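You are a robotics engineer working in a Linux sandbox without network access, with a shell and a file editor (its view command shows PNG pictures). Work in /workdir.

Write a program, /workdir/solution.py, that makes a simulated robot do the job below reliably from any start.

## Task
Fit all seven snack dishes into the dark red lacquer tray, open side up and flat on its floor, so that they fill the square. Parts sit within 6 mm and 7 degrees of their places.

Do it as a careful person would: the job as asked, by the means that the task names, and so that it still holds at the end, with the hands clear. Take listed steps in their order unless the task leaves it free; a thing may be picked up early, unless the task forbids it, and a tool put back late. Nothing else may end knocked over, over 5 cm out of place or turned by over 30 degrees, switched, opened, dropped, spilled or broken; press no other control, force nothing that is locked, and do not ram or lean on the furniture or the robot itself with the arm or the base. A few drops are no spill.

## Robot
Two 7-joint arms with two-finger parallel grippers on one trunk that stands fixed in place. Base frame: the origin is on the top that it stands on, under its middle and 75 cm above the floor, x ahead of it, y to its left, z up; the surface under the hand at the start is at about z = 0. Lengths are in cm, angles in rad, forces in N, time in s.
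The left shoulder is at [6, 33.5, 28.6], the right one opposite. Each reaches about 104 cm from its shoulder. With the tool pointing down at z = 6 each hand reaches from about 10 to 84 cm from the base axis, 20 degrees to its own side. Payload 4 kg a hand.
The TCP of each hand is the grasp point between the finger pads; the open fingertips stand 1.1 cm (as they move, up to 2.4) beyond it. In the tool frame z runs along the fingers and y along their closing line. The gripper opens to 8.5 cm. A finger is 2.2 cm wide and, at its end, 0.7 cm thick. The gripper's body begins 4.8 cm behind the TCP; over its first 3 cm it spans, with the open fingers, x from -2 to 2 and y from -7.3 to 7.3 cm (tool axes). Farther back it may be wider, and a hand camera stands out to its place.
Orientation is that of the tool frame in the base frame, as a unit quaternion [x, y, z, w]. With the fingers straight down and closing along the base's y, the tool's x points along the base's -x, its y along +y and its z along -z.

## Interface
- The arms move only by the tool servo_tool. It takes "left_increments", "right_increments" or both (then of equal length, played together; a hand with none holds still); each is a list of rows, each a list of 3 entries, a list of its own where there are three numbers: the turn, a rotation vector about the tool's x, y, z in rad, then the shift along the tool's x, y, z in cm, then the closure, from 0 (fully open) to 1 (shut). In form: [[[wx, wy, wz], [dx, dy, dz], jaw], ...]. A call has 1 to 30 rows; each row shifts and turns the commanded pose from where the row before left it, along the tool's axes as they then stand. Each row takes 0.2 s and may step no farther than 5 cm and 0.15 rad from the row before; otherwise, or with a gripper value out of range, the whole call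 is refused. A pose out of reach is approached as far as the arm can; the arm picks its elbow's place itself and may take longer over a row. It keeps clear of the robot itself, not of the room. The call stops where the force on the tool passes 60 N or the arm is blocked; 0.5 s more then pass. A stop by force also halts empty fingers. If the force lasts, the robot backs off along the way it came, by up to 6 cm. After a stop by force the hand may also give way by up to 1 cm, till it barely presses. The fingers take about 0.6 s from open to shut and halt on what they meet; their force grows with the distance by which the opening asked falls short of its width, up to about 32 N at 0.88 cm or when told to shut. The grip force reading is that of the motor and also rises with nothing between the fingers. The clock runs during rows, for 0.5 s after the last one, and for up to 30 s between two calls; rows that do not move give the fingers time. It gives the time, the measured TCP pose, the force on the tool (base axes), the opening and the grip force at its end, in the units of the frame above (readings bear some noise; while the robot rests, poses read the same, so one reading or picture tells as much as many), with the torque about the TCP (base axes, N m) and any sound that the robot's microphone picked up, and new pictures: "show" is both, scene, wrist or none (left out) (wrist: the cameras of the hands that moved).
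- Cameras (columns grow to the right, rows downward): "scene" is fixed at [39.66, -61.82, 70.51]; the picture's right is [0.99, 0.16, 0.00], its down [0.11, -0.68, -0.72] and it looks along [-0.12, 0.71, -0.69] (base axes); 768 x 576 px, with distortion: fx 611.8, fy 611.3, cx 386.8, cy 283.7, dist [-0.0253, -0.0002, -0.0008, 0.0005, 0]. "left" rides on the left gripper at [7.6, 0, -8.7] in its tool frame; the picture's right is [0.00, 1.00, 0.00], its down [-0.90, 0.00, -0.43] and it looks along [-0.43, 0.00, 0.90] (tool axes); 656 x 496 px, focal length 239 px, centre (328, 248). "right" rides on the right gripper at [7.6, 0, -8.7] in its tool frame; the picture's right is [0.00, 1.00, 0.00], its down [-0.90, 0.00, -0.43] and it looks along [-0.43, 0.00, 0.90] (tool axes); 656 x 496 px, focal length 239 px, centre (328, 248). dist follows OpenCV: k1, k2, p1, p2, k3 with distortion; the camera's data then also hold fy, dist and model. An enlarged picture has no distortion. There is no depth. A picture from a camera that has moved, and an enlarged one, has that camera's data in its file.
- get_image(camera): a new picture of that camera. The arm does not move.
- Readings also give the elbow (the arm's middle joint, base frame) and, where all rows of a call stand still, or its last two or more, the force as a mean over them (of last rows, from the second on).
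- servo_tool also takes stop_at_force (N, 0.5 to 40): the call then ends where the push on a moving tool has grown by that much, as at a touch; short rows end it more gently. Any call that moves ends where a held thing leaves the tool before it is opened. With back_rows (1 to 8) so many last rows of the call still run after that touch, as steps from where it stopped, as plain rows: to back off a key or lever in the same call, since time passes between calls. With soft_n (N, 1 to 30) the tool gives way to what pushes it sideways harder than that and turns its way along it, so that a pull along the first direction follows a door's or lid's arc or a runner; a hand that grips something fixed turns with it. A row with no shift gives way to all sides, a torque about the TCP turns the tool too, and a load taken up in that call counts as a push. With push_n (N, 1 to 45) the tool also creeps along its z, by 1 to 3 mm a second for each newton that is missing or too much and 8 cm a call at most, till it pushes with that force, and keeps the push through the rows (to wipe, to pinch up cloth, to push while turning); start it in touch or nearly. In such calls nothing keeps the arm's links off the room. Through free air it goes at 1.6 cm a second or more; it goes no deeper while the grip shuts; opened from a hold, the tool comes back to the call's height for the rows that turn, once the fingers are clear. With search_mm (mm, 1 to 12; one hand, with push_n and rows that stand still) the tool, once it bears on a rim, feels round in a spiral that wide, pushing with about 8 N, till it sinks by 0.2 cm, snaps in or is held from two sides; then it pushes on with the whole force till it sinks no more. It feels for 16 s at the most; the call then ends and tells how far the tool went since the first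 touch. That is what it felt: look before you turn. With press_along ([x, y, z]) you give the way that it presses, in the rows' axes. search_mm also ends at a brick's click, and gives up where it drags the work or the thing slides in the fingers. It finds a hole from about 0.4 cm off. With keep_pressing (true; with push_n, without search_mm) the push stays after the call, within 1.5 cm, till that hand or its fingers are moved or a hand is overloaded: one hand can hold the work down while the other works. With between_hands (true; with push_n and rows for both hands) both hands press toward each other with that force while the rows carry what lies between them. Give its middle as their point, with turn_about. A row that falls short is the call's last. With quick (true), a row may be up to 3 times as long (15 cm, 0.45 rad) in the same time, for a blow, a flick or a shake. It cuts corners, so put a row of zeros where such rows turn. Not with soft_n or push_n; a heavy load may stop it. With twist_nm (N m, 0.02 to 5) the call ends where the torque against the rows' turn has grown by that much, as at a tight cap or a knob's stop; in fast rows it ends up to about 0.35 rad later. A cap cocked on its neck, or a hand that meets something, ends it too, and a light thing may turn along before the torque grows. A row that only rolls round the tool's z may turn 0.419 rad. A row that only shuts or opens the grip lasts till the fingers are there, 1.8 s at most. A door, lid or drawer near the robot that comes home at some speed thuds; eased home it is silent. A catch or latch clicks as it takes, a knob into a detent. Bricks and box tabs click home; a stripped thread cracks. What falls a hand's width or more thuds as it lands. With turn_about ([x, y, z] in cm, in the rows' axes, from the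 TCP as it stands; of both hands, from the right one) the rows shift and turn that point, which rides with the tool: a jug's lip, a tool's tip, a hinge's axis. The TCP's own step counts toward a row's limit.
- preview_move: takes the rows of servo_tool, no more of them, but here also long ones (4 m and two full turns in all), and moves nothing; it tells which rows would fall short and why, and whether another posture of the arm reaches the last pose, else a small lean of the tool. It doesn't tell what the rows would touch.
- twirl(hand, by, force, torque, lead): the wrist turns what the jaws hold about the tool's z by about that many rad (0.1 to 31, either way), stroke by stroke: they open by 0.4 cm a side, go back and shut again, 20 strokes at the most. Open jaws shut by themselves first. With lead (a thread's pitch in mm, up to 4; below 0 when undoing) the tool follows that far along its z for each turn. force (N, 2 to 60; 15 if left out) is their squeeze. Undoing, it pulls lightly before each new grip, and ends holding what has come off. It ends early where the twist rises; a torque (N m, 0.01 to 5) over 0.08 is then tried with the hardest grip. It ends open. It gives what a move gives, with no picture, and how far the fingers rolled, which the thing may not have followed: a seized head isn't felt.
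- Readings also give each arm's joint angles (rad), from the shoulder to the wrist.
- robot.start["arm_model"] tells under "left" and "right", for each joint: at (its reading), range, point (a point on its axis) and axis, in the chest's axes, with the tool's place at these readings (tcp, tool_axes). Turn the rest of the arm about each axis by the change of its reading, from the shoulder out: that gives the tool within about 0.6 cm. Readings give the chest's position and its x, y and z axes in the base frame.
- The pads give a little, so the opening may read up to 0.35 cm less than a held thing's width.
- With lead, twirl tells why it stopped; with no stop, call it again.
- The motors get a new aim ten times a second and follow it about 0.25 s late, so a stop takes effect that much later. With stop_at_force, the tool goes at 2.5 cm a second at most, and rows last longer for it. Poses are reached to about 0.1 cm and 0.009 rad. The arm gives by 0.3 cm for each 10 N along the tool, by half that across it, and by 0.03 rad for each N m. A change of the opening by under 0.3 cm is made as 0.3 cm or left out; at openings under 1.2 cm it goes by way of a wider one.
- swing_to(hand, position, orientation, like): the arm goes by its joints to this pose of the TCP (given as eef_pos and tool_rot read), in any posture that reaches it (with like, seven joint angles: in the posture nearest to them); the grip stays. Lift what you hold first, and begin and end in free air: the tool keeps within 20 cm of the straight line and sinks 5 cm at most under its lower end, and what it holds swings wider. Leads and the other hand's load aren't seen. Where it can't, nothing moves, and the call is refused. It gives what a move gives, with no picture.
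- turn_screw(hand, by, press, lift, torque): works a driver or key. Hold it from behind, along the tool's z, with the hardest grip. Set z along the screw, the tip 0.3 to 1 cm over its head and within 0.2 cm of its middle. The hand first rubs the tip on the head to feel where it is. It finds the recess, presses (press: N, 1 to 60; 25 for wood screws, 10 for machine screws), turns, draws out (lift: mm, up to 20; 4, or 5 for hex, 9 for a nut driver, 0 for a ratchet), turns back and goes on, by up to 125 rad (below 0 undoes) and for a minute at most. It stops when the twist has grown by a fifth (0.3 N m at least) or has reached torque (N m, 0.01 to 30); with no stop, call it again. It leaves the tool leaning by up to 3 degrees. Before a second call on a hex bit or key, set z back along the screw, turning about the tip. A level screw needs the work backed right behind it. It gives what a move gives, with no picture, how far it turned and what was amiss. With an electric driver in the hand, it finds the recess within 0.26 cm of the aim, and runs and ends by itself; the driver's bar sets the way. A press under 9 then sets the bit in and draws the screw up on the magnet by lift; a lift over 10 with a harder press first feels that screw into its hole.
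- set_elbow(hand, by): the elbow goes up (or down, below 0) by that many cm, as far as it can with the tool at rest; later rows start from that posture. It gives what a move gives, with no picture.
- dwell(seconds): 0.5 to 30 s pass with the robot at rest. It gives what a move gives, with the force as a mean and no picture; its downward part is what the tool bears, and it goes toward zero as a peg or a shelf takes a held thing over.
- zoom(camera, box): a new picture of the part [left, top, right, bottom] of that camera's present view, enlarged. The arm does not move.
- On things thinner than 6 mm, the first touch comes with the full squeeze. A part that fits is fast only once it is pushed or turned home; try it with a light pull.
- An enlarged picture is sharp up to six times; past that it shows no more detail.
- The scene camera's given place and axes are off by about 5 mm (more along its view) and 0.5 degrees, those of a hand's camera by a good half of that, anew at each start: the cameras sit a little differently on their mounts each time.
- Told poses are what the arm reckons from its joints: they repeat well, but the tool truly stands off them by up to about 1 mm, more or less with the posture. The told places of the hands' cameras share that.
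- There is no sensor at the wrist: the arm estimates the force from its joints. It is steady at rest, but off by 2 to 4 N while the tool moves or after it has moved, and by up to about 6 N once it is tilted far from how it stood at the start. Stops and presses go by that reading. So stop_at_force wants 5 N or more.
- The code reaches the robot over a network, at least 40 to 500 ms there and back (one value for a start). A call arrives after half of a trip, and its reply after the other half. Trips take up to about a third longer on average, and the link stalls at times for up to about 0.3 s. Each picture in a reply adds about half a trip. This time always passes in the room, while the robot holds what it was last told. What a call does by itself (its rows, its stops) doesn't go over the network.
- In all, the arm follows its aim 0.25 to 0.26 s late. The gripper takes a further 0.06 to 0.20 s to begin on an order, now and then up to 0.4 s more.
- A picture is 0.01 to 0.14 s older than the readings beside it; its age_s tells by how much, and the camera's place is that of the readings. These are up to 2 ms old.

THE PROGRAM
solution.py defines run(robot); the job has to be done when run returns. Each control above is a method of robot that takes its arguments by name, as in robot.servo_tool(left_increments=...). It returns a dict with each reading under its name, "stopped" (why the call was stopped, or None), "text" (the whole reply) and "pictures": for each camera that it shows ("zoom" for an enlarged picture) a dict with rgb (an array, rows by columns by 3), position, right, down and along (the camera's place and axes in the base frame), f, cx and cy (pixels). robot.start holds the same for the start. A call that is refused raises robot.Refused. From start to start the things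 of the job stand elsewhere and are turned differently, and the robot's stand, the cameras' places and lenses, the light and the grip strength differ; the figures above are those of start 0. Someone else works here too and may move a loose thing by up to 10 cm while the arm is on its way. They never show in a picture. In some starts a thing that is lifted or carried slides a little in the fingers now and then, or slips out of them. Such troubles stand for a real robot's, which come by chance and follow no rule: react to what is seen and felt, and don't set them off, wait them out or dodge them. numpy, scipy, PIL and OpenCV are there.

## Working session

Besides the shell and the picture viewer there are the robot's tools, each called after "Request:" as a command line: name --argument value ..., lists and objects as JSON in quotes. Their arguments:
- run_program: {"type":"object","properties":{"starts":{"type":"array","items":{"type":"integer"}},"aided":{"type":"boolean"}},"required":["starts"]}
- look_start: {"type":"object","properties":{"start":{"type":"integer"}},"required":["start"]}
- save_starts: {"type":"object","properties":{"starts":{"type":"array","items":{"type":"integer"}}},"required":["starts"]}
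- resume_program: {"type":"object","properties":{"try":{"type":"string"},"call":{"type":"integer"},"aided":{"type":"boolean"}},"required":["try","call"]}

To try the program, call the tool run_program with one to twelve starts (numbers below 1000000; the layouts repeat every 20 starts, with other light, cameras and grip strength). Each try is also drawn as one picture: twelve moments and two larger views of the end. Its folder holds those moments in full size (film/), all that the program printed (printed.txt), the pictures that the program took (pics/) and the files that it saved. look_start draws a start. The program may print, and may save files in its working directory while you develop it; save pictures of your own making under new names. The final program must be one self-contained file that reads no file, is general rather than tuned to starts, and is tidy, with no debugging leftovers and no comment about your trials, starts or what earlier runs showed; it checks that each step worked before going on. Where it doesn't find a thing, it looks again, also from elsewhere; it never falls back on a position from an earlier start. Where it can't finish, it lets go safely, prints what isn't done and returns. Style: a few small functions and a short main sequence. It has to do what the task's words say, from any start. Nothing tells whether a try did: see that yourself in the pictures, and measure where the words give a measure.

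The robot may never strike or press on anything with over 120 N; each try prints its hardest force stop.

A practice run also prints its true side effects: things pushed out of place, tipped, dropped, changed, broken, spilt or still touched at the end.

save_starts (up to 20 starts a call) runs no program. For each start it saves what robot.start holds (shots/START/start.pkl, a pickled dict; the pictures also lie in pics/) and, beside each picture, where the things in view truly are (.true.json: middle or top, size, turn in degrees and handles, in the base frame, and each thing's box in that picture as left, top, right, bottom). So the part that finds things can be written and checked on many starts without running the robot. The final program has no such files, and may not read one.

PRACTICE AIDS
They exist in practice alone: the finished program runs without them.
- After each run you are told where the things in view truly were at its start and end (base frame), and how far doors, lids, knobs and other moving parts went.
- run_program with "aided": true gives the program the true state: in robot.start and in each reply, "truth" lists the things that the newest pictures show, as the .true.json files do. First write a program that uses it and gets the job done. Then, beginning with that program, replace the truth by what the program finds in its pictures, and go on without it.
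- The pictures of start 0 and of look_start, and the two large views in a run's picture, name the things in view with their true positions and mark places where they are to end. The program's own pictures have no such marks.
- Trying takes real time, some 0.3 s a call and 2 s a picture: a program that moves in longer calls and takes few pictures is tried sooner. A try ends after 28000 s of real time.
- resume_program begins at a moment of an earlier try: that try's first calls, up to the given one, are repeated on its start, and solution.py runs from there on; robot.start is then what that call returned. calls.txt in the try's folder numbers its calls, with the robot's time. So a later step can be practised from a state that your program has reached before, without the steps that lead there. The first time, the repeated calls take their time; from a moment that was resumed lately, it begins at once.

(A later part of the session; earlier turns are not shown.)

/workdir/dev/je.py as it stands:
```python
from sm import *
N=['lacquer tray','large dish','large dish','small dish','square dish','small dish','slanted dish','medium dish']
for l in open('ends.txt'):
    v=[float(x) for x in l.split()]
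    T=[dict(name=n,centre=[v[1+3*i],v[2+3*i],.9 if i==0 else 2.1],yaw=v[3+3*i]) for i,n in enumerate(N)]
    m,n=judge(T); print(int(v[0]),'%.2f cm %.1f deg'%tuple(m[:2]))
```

View /workdir/runs/022_start315/film.png

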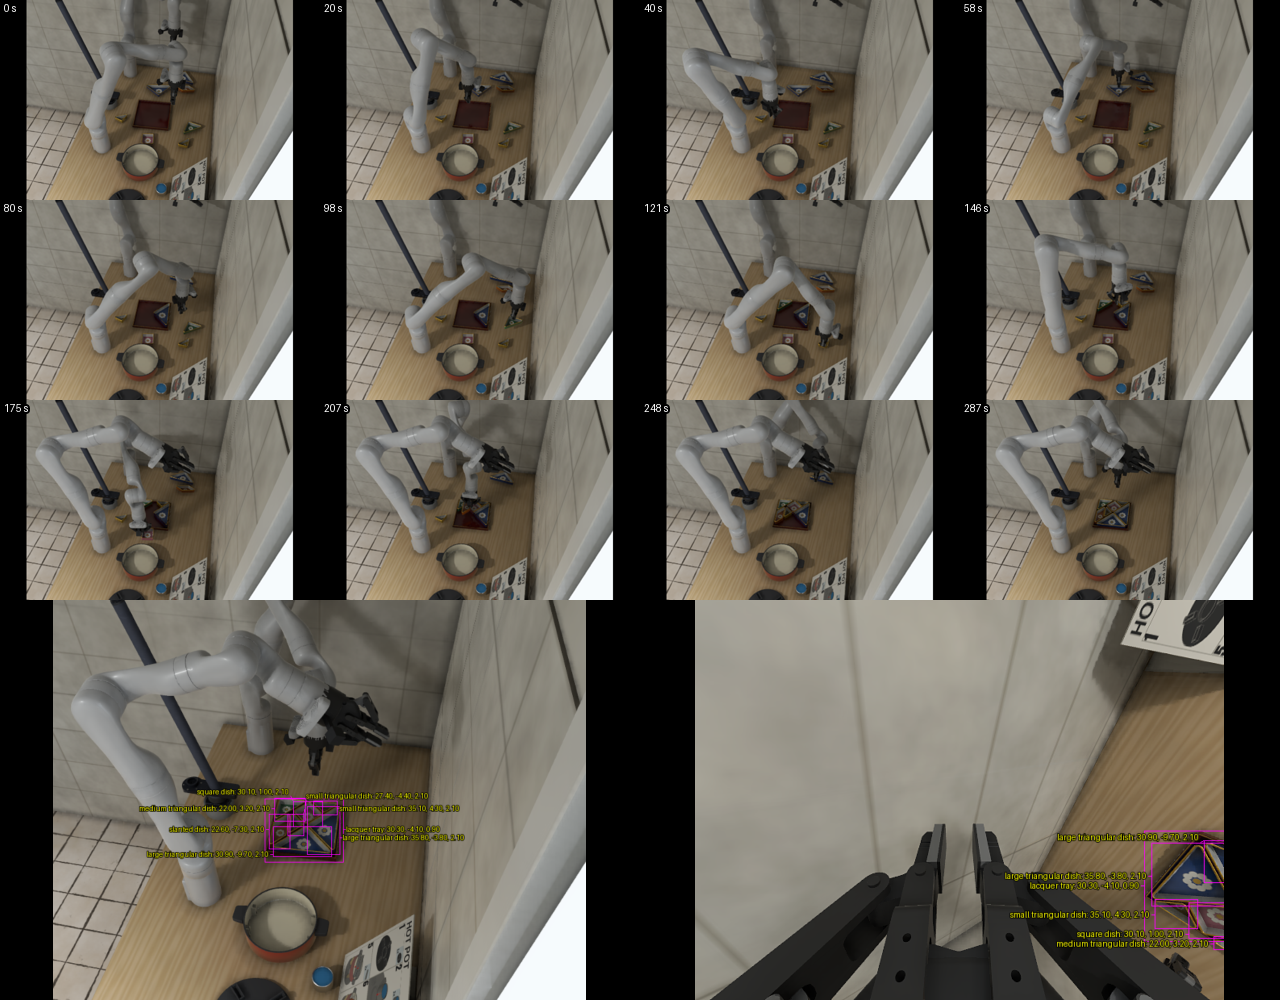

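Request:
run_program --starts '[5801,17342,28463,39584,40605,51726,62847,73968,84089,95110,106231,217352]'

```text
start 5801: the program ran to its end; ended at 301 s after 203 calls; force stops 0; side effects: none; picture: runs/023_start5801/film.png
truly, at the start (base frame, cm): lacquer tray middle [31.7, -3.5, 0.9], turned -90.0 degrees; large triangular dish middle [34.4, 19.8, 1.4], turned 1.0 degrees; large triangular dish middle [48.8, 31.4, 1.4], turned -180.0 degrees; small triangular dish middle [22.6, -23.7, 1.4], turned -133.0 degrees; square dish middle [44.1, -22.7, 1.4], turned -107.0 degrees; small triangular dish middle [59.3, -22.4, 1.4], turned -19.0 degrees; slanted dish middle [58.3, 13.2, 1.4], turned -172.0 degrees; medium triangular dish middle [54.6, -0.6, 1.4], turned -180.0 degrees; red hot pot middle [35.7, -40.5, 3.2], turned 0.0 degrees
truly, at the end (base frame, cm): lacquer tray middle [31.7, -3.5, 0.9], turned -90.0 degrees; large triangular dish middle [32.0, 2.0, 2.1], turned -180.0 degrees; large triangular dish middle [37.0, -3.7, 2.1], turned 90.0 degrees; small triangular dish middle [31.4, -6.5, 2.1], turned 0.0 degrees; square dish middle [26.4, -3.6, 2.1], turned 45.0 degrees; small triangular dish middle [23.7, 1.8, 2.1], turned -90.0 degrees; slanted dish middle [34.3, -11.5, 2.1], turned 180.0 degrees; medium triangular dish middle [23.9, -11.4, 2.1], turned 135.0 degrees
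Done: all seven dishes sit in the tray.

start 17342: the program ran to its end; ended at 265 s after 188 calls; force stops 0; side effects: none; picture: runs/023_start17342/film.png
truly, at the start (base frame, cm): lacquer tray middle [21.0, -3.5, 0.9], turned -90.0 degrees; large triangular dish middle [27.2, 15.6, 1.4], turned -5.0 degrees; large triangular dish middle [27.4, 35.4, 1.4], turned -71.0 degrees; small triangular dish middle [-1.5, -14.5, 1.4], turned 24.0 degrees; square dish middle [26.2, -23.1, 1.4], turned -121.0 degrees; small triangular dish middle [51.0, -19.8, 1.4], turned 105.0 degrees; slanted dish middle [46.6, 16.5, 1.4], turned 138.0 degrees; medium triangular dish middle [46.8, -2.1, 1.4], turned -178.0 degrees; red hot pot middle [25.7, -40.5, 3.2], turned 0.0 degrees
truly, at the end (base frame, cm): lacquer tray middle [21.0, -3.5, 0.9], turned -90.0 degrees; large triangular dish middle [15.6, -3.6, 2.1], turned -90.0 degrees; large triangular dish middle [20.9, 2.1, 2.1], turned -179.0 degrees; small triangular dish middle [23.9, -3.3, 2.1], turned 90.0 degrees; square dish middle [21.1, -8.7, 2.1], turned 136.0 degrees; small triangular dish middle [15.8, -11.6, 2.1], turned 1.0 degrees; slanted dish middle [28.9, -0.7, 2.1], turned 91.0 degrees; medium triangular dish middle [28.9, -11.2, 2.1], turned -134.0 degrees; red hot pot middle [25.7, -40.5, 3.2], turned 0.0 degrees
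Done: all seven dishes sit in the tray.

start 28463: the program ran to its end; ended at 319 s after 206 calls; force stops 0; side effects: none; picture: runs/023_start28463/film.png
truly, at the start (base frame, cm): lacquer tray middle [34.3, -3.9, 0.9], turned -85.0 degrees; large triangular dish middle [22.6, 22.5, 1.4], turned 64.0 degrees; large triangular dish middle [48.8, 26.5, 1.4], turned -15.0 degrees; small triangular dish middle [10.7, -12.9, 1.4], turned -103.0 degrees; square dish middle [32.5, -23.5, 1.4], turned -63.0 degrees; small triangular dish middle [55.6, 1.4, 1.4], turned -115.0 degrees; slanted dish middle [40.9, 13.4, 1.4], turned -177.0 degrees; medium triangular dish middle [57.1, -17.8, 1.4], turned 35.0 degrees; red hot pot middle [35.7, -40.5, 3.2], turned 0.0 degrees; fuel cup middle [49.7, -53.5, 1.9], turned 90.0 degrees
truly, at the end (base frame, cm): lacquer tray middle [34.3, -3.9, 0.9], turned -85.0 degrees; large triangular dish middle [39.8, -3.5, 2.1], turned 95.0 degrees; large triangular dish middle [35.0, -9.5, 2.1], turned 5.0 degrees; small triangular dish middle [31.6, -4.3, 2.1], turned -83.0 degrees; square dish middle [34.1, 1.2, 2.1], turned 50.0 degrees; small triangular dish middle [38.9, 4.7, 2.1], turned -175.0 degrees; slanted dish middle [26.8, -7.4, 2.1], turned -84.0 degrees; medium triangular dish middle [26.1, 3.2, 2.1], turned 50.0 degrees; red hot pot middle [35.7, -40.5, 3.2], turned 0.0 degrees
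A small dish has slipped from the fingers and is sought.
Done: all seven dishes sit in the tray.

start 39584: the program ran to its end; ended at 258 s after 191 calls; force stops 0; side effects: none; picture: runs/023_start39584/film.png
truly, at the start (base frame, cm): lacquer tray middle [20.5, -4.5, 0.9], turned -87.0 degrees; large triangular dish middle [16.7, 17.9, 1.4], turned -7.0 degrees; large triangular dish middle [26.9, 35.6, 1.4], turned -5.0 degrees; small triangular dish middle [2.8, -12.2, 1.4], turned -47.0 degrees; square dish middle [33.0, -23.9, 1.4], turned -67.0 degrees; small triangular dish middle [50.0, -16.9, 1.4], turned -143.0 degrees; slanted dish middle [37.7, 21.5, 1.4], turned 23.0 degrees; medium triangular dish middle [48.9, 0.5, 1.4], turned 7.0 degrees; red hot pot middle [25.7, -40.5, 3.2], turned 0.0 degrees
truly, at the end (base frame, cm): lacquer tray middle [20.5, -4.5, 0.9], turned -87.0 degrees; large triangular dish middle [15.1, -4.7, 2.1], turned -87.0 degrees; large triangular dish middle [20.2, 1.1, 2.1], turned -177.0 degrees; small triangular dish middle [15.6, -12.8, 2.1], turned 3.0 degrees; square dish middle [20.8, -9.8, 2.1], turned 48.0 degrees; small triangular dish middle [23.4, -4.2, 2.1], turned 93.0 degrees; slanted dish middle [28.2, -1.4, 2.1], turned 94.0 degrees; medium triangular dish middle [28.7, -11.7, 2.1], turned -132.0 degrees; red hot pot middle [25.7, -40.5, 3.2], turned 0.0 degrees
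Done: all seven dishes sit in the tray.

start 40605: the program ran to its end; ended at 362 s after 205 calls; force stops 0; side effects: none; picture: runs/023_start40605/film.png
truly, at the start (base frame, cm): lacquer tray middle [31.3, -3.6, 0.9], turned -88.0 degrees; large triangular dish middle [30.0, 16.2, 1.4], turned 4.0 degrees; large triangular dish middle [27.4, 30.4, 1.4], turned -172.0 degrees; small triangular dish middle [11.7, -9.0, 1.4], turned -166.0 degrees; square dish middle [41.7, -22.8, 1.4], turned -151.0 degrees; small triangular dish middle [60.3, -19.8, 1.4], turned -132.0 degrees; slanted dish middle [54.2, 11.3, 1.4], turned -60.0 degrees; medium triangular dish middle [56.1, -2.7, 1.4], turned 21.0 degrees; red hot pot middle [35.7, -40.5, 3.2], turned 0.0 degrees; fuel cup middle [49.7, -53.5, 1.9], turned 90.0 degrees
truly, at the end (base frame, cm): lacquer tray middle [31.3, -3.6, 0.9], turned -88.0 degrees; large triangular dish middle [36.9, -3.3, 2.1], turned 92.0 degrees; large triangular dish middle [31.7, -9.0, 2.1], turned 2.0 degrees; small triangular dish middle [28.6, -3.6, 2.1], turned -88.0 degrees; square dish middle [31.3, 1.9, 2.1], turned 137.0 degrees; small triangular dish middle [36.4, 4.9, 2.1], turned -178.0 degrees; slanted dish middle [23.5, -6.5, 2.1], turned 93.0 degrees; medium triangular dish middle [23.3, 3.9, 2.1], turned 47.0 degrees; red hot pot middle [35.7, -40.5, 3.2], turned 0.0 degrees
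Done: all seven dishes sit in the tray.

start 51726: the program ran to its end; ended at 234 s after 177 calls; force stops 0; side effects: none; picture: runs/023_start51726/film.png
truly, at the start (base frame, cm): lacquer tray middle [33.3, 0.9, 0.9], turned -85.0 degrees; large triangular dish middle [27.6, 23.3, 1.4], turned -13.0 degrees; large triangular dish middle [57.2, 23.7, 1.4], turned -107.0 degrees; small triangular dish middle [22.9, -18.5, 1.4], turned 44.0 degrees; square dish middle [37.7, -19.0, 1.4], turned -97.0 degrees; small triangular dish middle [51.6, -17.8, 1.4], turned 21.0 degrees; slanted dish middle [64.2, -6.0, 1.4], turned 93.0 degrees; medium triangular dish middle [51.9, -3.4, 1.4], turned 89.0 degrees; red hot pot middle [35.7, -35.5, 3.2], turned 0.0 degrees; fuel cup middle [49.7, -48.5, 1.9], turned 90.0 degrees
truly, at the end (base frame, cm): lacquer tray middle [33.3, 0.9, 0.9], turned -85.0 degrees; large triangular dish middle [32.9, 6.4, 2.1], turned -174.0 degrees; large triangular dish middle [38.9, 1.4, 2.1], turned 96.0 degrees; small triangular dish middle [33.9, -1.9, 2.1], turned 6.0 degrees; square dish middle [28.2, 0.4, 2.1], turned -130.0 degrees; small triangular dish middle [24.8, 5.3, 2.1], turned -84.0 degrees; slanted dish middle [36.8, -6.7, 2.1], turned 6.0 degrees; medium triangular dish middle [26.4, -7.6, 2.1], turned 141.0 degrees; red hot pot middle [35.7, -35.5, 3.2], turned 0.0 degrees
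Done: all seven dishes sit in the tray.

start 62847: the program ran to its end; ended at 287 s after 196 calls; force stops 0; side effects: none; picture: runs/023_start62847/film.png
truly, at the start (base frame, cm): lacquer tray middle [21.4, -2.4, 0.9], turned -89.0 degrees; large triangular dish middle [21.2, 19.4, 1.4], turned 3.0 degrees; large triangular dish middle [25.0, 34.0, 1.4], turned 16.0 degrees; small triangular dish middle [3.8, -13.0, 1.4], turned -44.0 degrees; square dish middle [27.7, -21.8, 1.4], turned 128.0 degrees; small triangular dish middle [42.3, -4.8, 1.4], turned 11.0 degrees; slanted dish middle [43.0, 11.9, 1.4], turned -139.0 degrees; medium triangular dish middle [56.6, -8.1, 1.4], turned -92.0 degrees; red hot pot middle [25.7, -40.5, 3.2], turned 0.0 degrees; fuel cup middle [39.7, -53.5, 1.9], turned 90.0 degrees
truly, at the end (base frame, cm): lacquer tray middle [21.4, -2.4, 0.9], turned -89.0 degrees; large triangular dish middle [27.0, -2.3, 2.1], turned 92.0 degrees; large triangular dish middle [21.4, 3.2, 2.1], turned -179.0 degrees; small triangular dish middle [21.6, -5.2, 2.1], turned 1.0 degrees; square dish middle [16.2, -2.4, 2.1], turned -43.0 degrees; small triangular dish middle [13.2, 2.8, 2.1], turned -89.0 degrees; slanted dish middle [24.3, -10.3, 2.1], turned -178.0 degrees; medium triangular dish middle [14.0, -10.4, 2.1], turned 137.0 degrees; red hot pot middle [25.7, -40.5, 3.2], turned 0.0 degrees
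Done: all seven dishes sit in the tray.

start 73968: the program ran to its end; ended at 264 s after 191 calls; force stops 0; side effects: none; picture: runs/023_start73968/film.png
truly, at the start (base frame, cm): lacquer tray middle [31.1, 0.6, 0.9], turned -97.0 degrees; large triangular dish middle [23.7, 30.6, 1.4], turned 103.0 degrees; large triangular dish middle [58.4, 18.0, 1.4], turned -13.0 degrees; small triangular dish middle [13.3, -18.2, 1.4], turned 61.0 degrees; square dish middle [34.3, -19.4, 1.4], turned 22.0 degrees; small triangular dish middle [46.8, -19.1, 1.4], turned -108.0 degrees; slanted dish middle [49.3, -4.5, 1.4], turned -95.0 degrees; medium triangular dish middle [59.6, -13.0, 1.4], turned 108.0 degrees; red hot pot middle [35.7, -40.5, 3.2], turned 0.0 degrees
truly, at the end (base frame, cm): lacquer tray middle [31.1, 0.6, 0.9], turned -97.0 degrees; large triangular dish middle [25.6, 1.1, 2.1], turned -97.0 degrees; large triangular dish middle [30.5, -5.0, 2.1], turned -6.0 degrees; small triangular dish middle [38.5, -5.7, 2.1], turned 84.0 degrees; square dish middle [36.4, -0.2, 2.1], turned 38.0 degrees; small triangular dish middle [31.4, 3.3, 2.1], turned 173.0 degrees; slanted dish middle [29.3, 8.8, 2.1], turned 174.0 degrees; medium triangular dish middle [39.7, 7.5, 2.1], turned -52.0 degrees
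Done: all seven dishes sit in the tray.

start 84089: the program ran to its end; ended at 278 s after 171 calls; force stops 0; side effects: none; picture: runs/023_start84089/film.png
truly, at the start (base frame, cm): lacquer tray middle [29.3, -1.0, 0.9], turned -92.0 degrees; large triangular dish middle [23.3, 24.5, 1.4], turned 86.0 degrees; large triangular dish middle [50.3, 28.4, 1.4], turned -113.0 degrees; small triangular dish middle [17.7, -23.0, 1.4], turned 123.0 degrees; square dish middle [38.9, -21.4, 1.4], turned 123.0 degrees; small triangular dish middle [55.2, -9.9, 1.4], turned -102.0 degrees; slanted dish middle [49.5, 4.8, 1.4], turned -83.0 degrees; medium triangular dish middle [61.1, 9.0, 1.4], turned -59.0 degrees; red hot pot middle [35.7, -40.5, 3.2], turned 0.0 degrees
truly, at the end (base frame, cm): lacquer tray middle [29.3, -1.0, 0.9], turned -92.0 degrees; large triangular dish middle [29.4, 4.5, 2.1], turned 178.0 degrees; large triangular dish middle [23.8, -0.7, 2.1], turned -92.0 degrees; small triangular dish middle [32.2, -0.9, 2.1], turned 88.0 degrees; square dish middle [29.2, -6.2, 2.1], turned 43.0 degrees; small triangular dish middle [23.7, -8.8, 2.1], turned -2.0 degrees; slanted dish middle [37.5, 1.3, 2.1], turned -92.0 degrees; medium triangular dish middle [36.8, -9.1, 2.1], turned -138.0 degrees; red hot pot middle [35.7, -40.5, 3.2], turned 0.0 degrees
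Done: all seven dishes sit in the tray.

start 95110: the program ran to its end; ended at 306 s after 212 calls; force stops 0; side effects: none; picture: runs/023_start95110/film.png
truly, at the start (base frame, cm): lacquer tray middle [18.7, -3.0, 0.9], turned -94.0 degrees; large triangular dish middle [20.4, 18.1, 1.4], turned -6.0 degrees; large triangular dish middle [22.8, 34.3, 1.4], turned 178.0 degrees; small triangular dish middle [17.4, -24.0, 1.4], turned 69.0 degrees; square dish middle [29.1, -20.8, 1.4], turned -83.0 degrees; small triangular dish middle [42.5, -24.6, 1.4], turned 102.0 degrees; slanted dish middle [38.3, 20.2, 1.4], turned -86.0 degrees; medium triangular dish middle [41.8, -1.4, 1.4], turned 118.0 degrees
truly, at the end (base frame, cm): lacquer tray middle [18.7, -3.0, 0.9], turned -94.0 degrees; large triangular dish middle [19.3, 2.6, 2.1], turned 176.0 degrees; large triangular dish middle [13.4, -2.3, 2.1], turned -93.0 degrees; small triangular dish middle [12.7, -10.8, 2.1], turned -4.0 degrees; square dish middle [18.6, -8.4, 2.1], turned -48.0 degrees; small triangular dish middle [21.6, -3.1, 2.1], turned 86.0 degrees; slanted dish middle [26.8, -0.8, 2.1], turned -93.0 degrees; medium triangular dish middle [26.1, -11.2, 2.1], turned -139.0 degrees; red hot pot middle [25.7, -40.5, 3.2], turned 0.0 degrees
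A small dish has slipped from the fingers and is sought.
Done: all seven dishes sit in the tray.

start 106231: the program ran to its end; ended at 305 s after 194 calls; force stops 0; side effects: none; picture: runs/023_start106231/film.png
truly, at the start (base frame, cm): lacquer tray middle [33.4, -3.6, 0.9], turned 91.0 degrees; large triangular dish middle [30.3, 15.7, 1.4], turned 4.0 degrees; large triangular dish middle [36.4, 33.3, 1.4], turned -56.0 degrees; small triangular dish middle [11.5, -11.9, 1.4], turned -116.0 degrees; square dish middle [42.1, -25.0, 1.4], turned 1.0 degrees; small triangular dish middle [57.7, -17.5, 1.4], turned -75.0 degrees; slanted dish middle [59.9, 18.8, 1.4], turned -162.0 degrees; medium triangular dish middle [57.1, 2.5, 1.4], turned -108.0 degrees; red hot pot middle [35.7, -40.5, 3.2], turned 0.0 degrees
truly, at the end (base frame, cm): lacquer tray middle [33.4, -3.6, 0.9], turned 91.0 degrees; large triangular dish middle [33.4, -9.1, 2.1], turned 1.0 degrees; large triangular dish middle [27.8, -3.9, 2.1], turned -89.0 degrees; small triangular dish middle [33.1, -0.7, 2.1], turned -179.0 degrees; square dish middle [38.5, -3.4, 2.1], turned 136.0 degrees; small triangular dish middle [41.3, -8.8, 2.1], turned 91.0 degrees; slanted dish middle [30.6, 4.3, 2.1], turned -179.0 degrees; medium triangular dish middle [41.1, 4.3, 2.1], turned -44.0 degrees; red hot pot middle [35.7, -40.5, 3.2], turned 0.0 degrees
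Done: all seven dishes sit in the tray.

start 217352: the program ran to its end; ended at 287 s after 192 calls; force stops 0; side effects: none; picture: runs/023_start217352/film.png
truly, at the start (base frame, cm): lacquer tray middle [26.7, 6.5, 0.9], turned -90.0 degrees; large triangular dish middle [18.9, 30.3, 1.4], turned -84.0 degrees; large triangular dish middle [34.6, 31.1, 1.4], turned -68.0 degrees; small triangular dish middle [25.2, -16.0, 1.4], turned 170.0 degrees; square dish middle [35.0, -13.8, 1.4], turned -82.0 degrees; small triangular dish middle [45.6, -2.2, 1.4], turned -87.0 degrees; slanted dish middle [55.3, 20.4, 1.4], turned -138.0 degrees; medium triangular dish middle [58.1, 3.8, 1.4], turned -8.0 degrees; red hot pot middle [30.7, -30.5, 3.2], turned 0.0 degrees
truly, at the end (base frame, cm): lacquer tray middle [26.7, 6.5, 0.9], turned -90.0 degrees; large triangular dish middle [26.8, 1.1, 2.1], turned 0.0 degrees; large triangular dish middle [32.3, 6.5, 2.1], turned 90.0 degrees; small triangular dish middle [24.0, 6.4, 2.1], turned -90.0 degrees; square dish middle [26.7, 11.9, 2.1], turned -135.0 degrees; small triangular dish middle [32.0, 14.5, 2.1], turned 180.0 degrees; slanted dish middle [18.8, 3.9, 2.1], turned 90.0 degrees; medium triangular dish middle [18.8, 14.3, 2.1], turned 45.0 degrees; red hot pot middle [30.7, -30.5, 3.2], turned 0.0 degrees
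Done: all seven dishes sit in the tray.
```

```bash
cd /workdir/dev; cat >> ends.txt <<'E'
5801 31.7 -3.5 -90 32.0 2.0 -180 37.0 -3.7 90 31.4 -6.5 0 26.4 -3.6 45 23.7 1.8 -90 34.3 -11.5 180 23.9 -11.4 135
17342 21.0 -3.5 -90 15.6 -3.6 -90 20.9 2.1 -179 23.9 -3.3 90 21.1 -8.7 136 15.8 -11.6 1 28.9 -0.7 91 28.9 -11.2 -134
28463 34.3 -3.9 -85 39.8 -3.5 95 35.0 -9.5 5 31.6 -4.3 -83 34.1 1.2 50 38.9 4.7 -175 26.8 -7.4 -84 26.1 3.2 50
39584 20.5 -4.5 -87 15.1 -4.7 -87 20.2 1.1 -177 15.6 -12.8 3 20.8 -9.8 48 23.4 -4.2 93 28.2 -1.4 94 28.7 -11.7 -132
40605 31.3 -3.6 -88 36.9 -3.3 92 31.7 -9.0 2 28.6 -3.6 -88 31.3 1.9 137 36.4 4.9 -178 23.5 -6.5 93 23.3 3.9 47
51726 33.3 0.9 -85 32.9 6.4 -174 38.9 1.4 96 33.9 -1.9 6 28.2 0.4 -130 24.8 5.3 -84 36.8 -6.7 6 26.4 -7.6 141
62847 21.4 -2.4 -89 27.0 -2.3 92 21.4 3.2 -179 21.6 -5.2 1 16.2 -2.4 -43 13.2 2.8 -89 24.3 -10.3 -178 14.0 -10.4 137
73968 31.1 0.6 -97 25.6 1.1 -97 30.5 -5.0 -6 38.5 -5.7 84 36.4 -0.2 38 31.4 3.3 173 29.3 8.8 174 39.7 7.5 -52
84089 29.3 -1.0 -92 29.4 4.5 178 23.8 -0.7 -92 32.2 -0.9 88 29.2 -6.2 43 23.7 -8.8 -2 37.5 1.3 -92 36.8 -9.1 -138
95110 18.7 -3.0 -94 19.3 2.6 176 13.4 -2.3 -93 12.7 -10.8 -4 18.6 -8.4 -48 21.6 -3.1 86 26.8 -0.8 -93 26.1 -11.2 -139
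106231 33.4 -3.6 91 33.4 -9.1 1 27.8 -3.9 -89 33.1 -0.7 -179 38.5 -3.4 136 41.3 -8.8 91 30.6 4.3 -179 41.1 4.3 -44
217352 26.7 6.5 -90 26.8 1.1 0 32.3 6.5 90 24.0 6.4 -90 26.7 11.9 -135 32.0 14.5 180 18.8 3.9 90 18.8 14.3 45
E
python3 je.py | tail -12; cat ../runs/02[123]_*/printed.txt | sort | uniq -c; grep -l slipped ../runs/02[123]_*/printed.txt; md5sum ../solution.py final.py ../runs/023_start5801/solution.py; grep -nE 'LOG|WRAP|truth|open\(|pickle' ../solution.py
```

```text
5801 0.38 cm 0.0 deg
17342 0.27 cm 1.0 deg
28463 0.34 cm 2.0 deg
39584 0.24 cm 1.0 deg
40605 0.40 cm 1.0 deg
51726 0.37 cm 1.0 deg
62847 0.25 cm 1.0 deg
73968 0.29 cm 1.0 deg
84089 0.32 cm 1.0 deg
95110 0.34 cm 1.0 deg
106231 0.31 cm 0.0 deg
217352 0.25 cm 0.0 deg
      1 A large dish has slipped from the fingers and is sought.
      1 A medium dish has slipped from the fingers and is sought.
      2 A slanted dish has slipped from the fingers and is sought.
      3 A small dish has slipped from the fingers and is sought.
     36 Done: all seven dishes sit in the tray.
../runs/021_start301/printed.txt
../runs/021_start304/printed.txt
../runs/021_start310/printed.txt
../runs/023_start28463/printed.txt
../runs/023_start95110/printed.txt
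df907e4f2e7168662dbd251bd8aaa4a8  ../solution.py
df907e4f2e7168662dbd251bd8aaa4a8  final.py
df907e4f2e7168662dbd251bd8aaa4a8  ../runs/023_start5801/solution.py
```

View /workdir/runs/023_start95110/film.png

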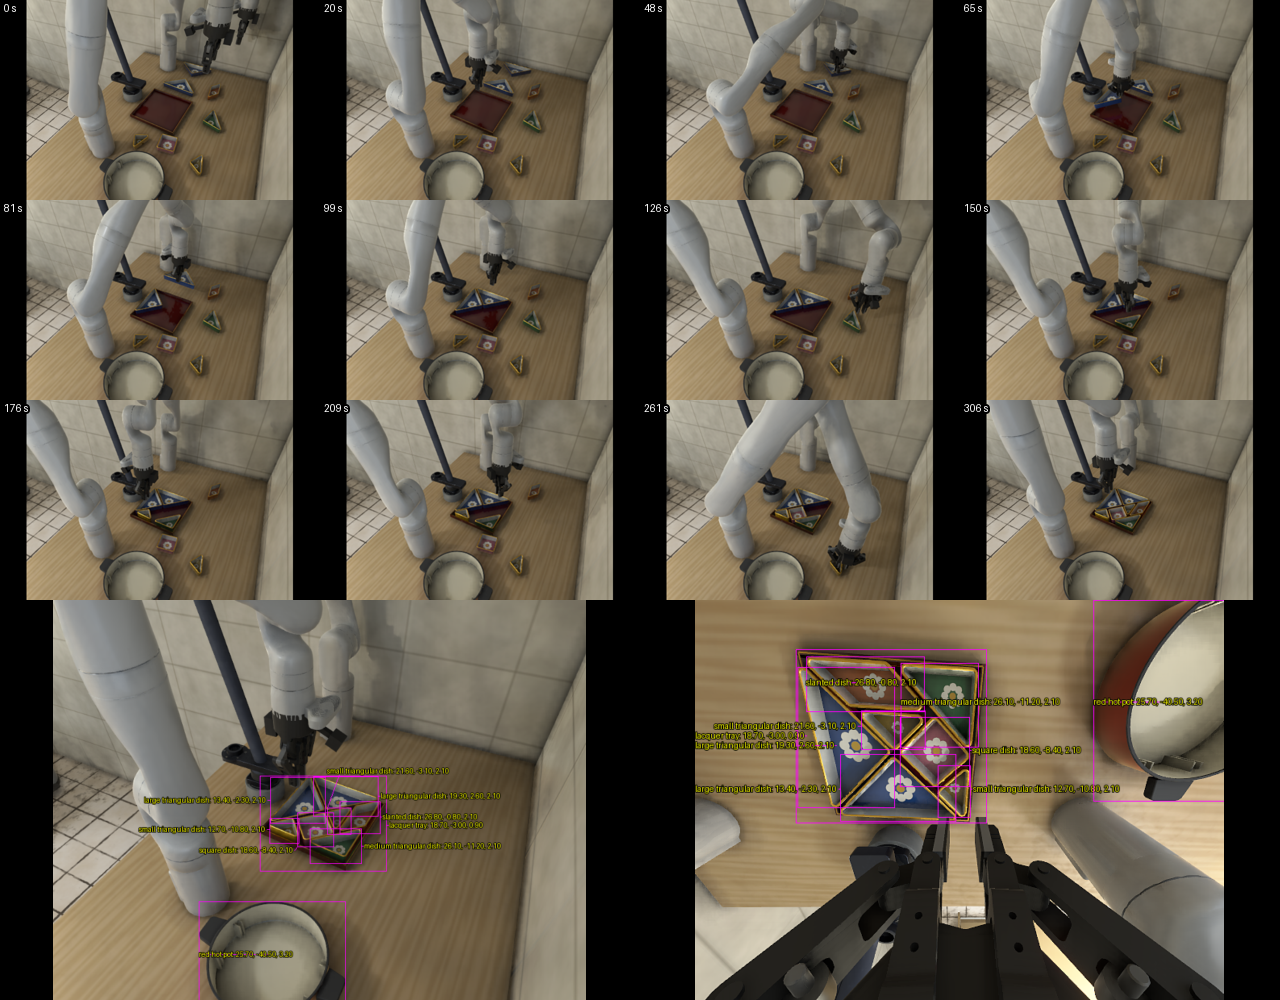

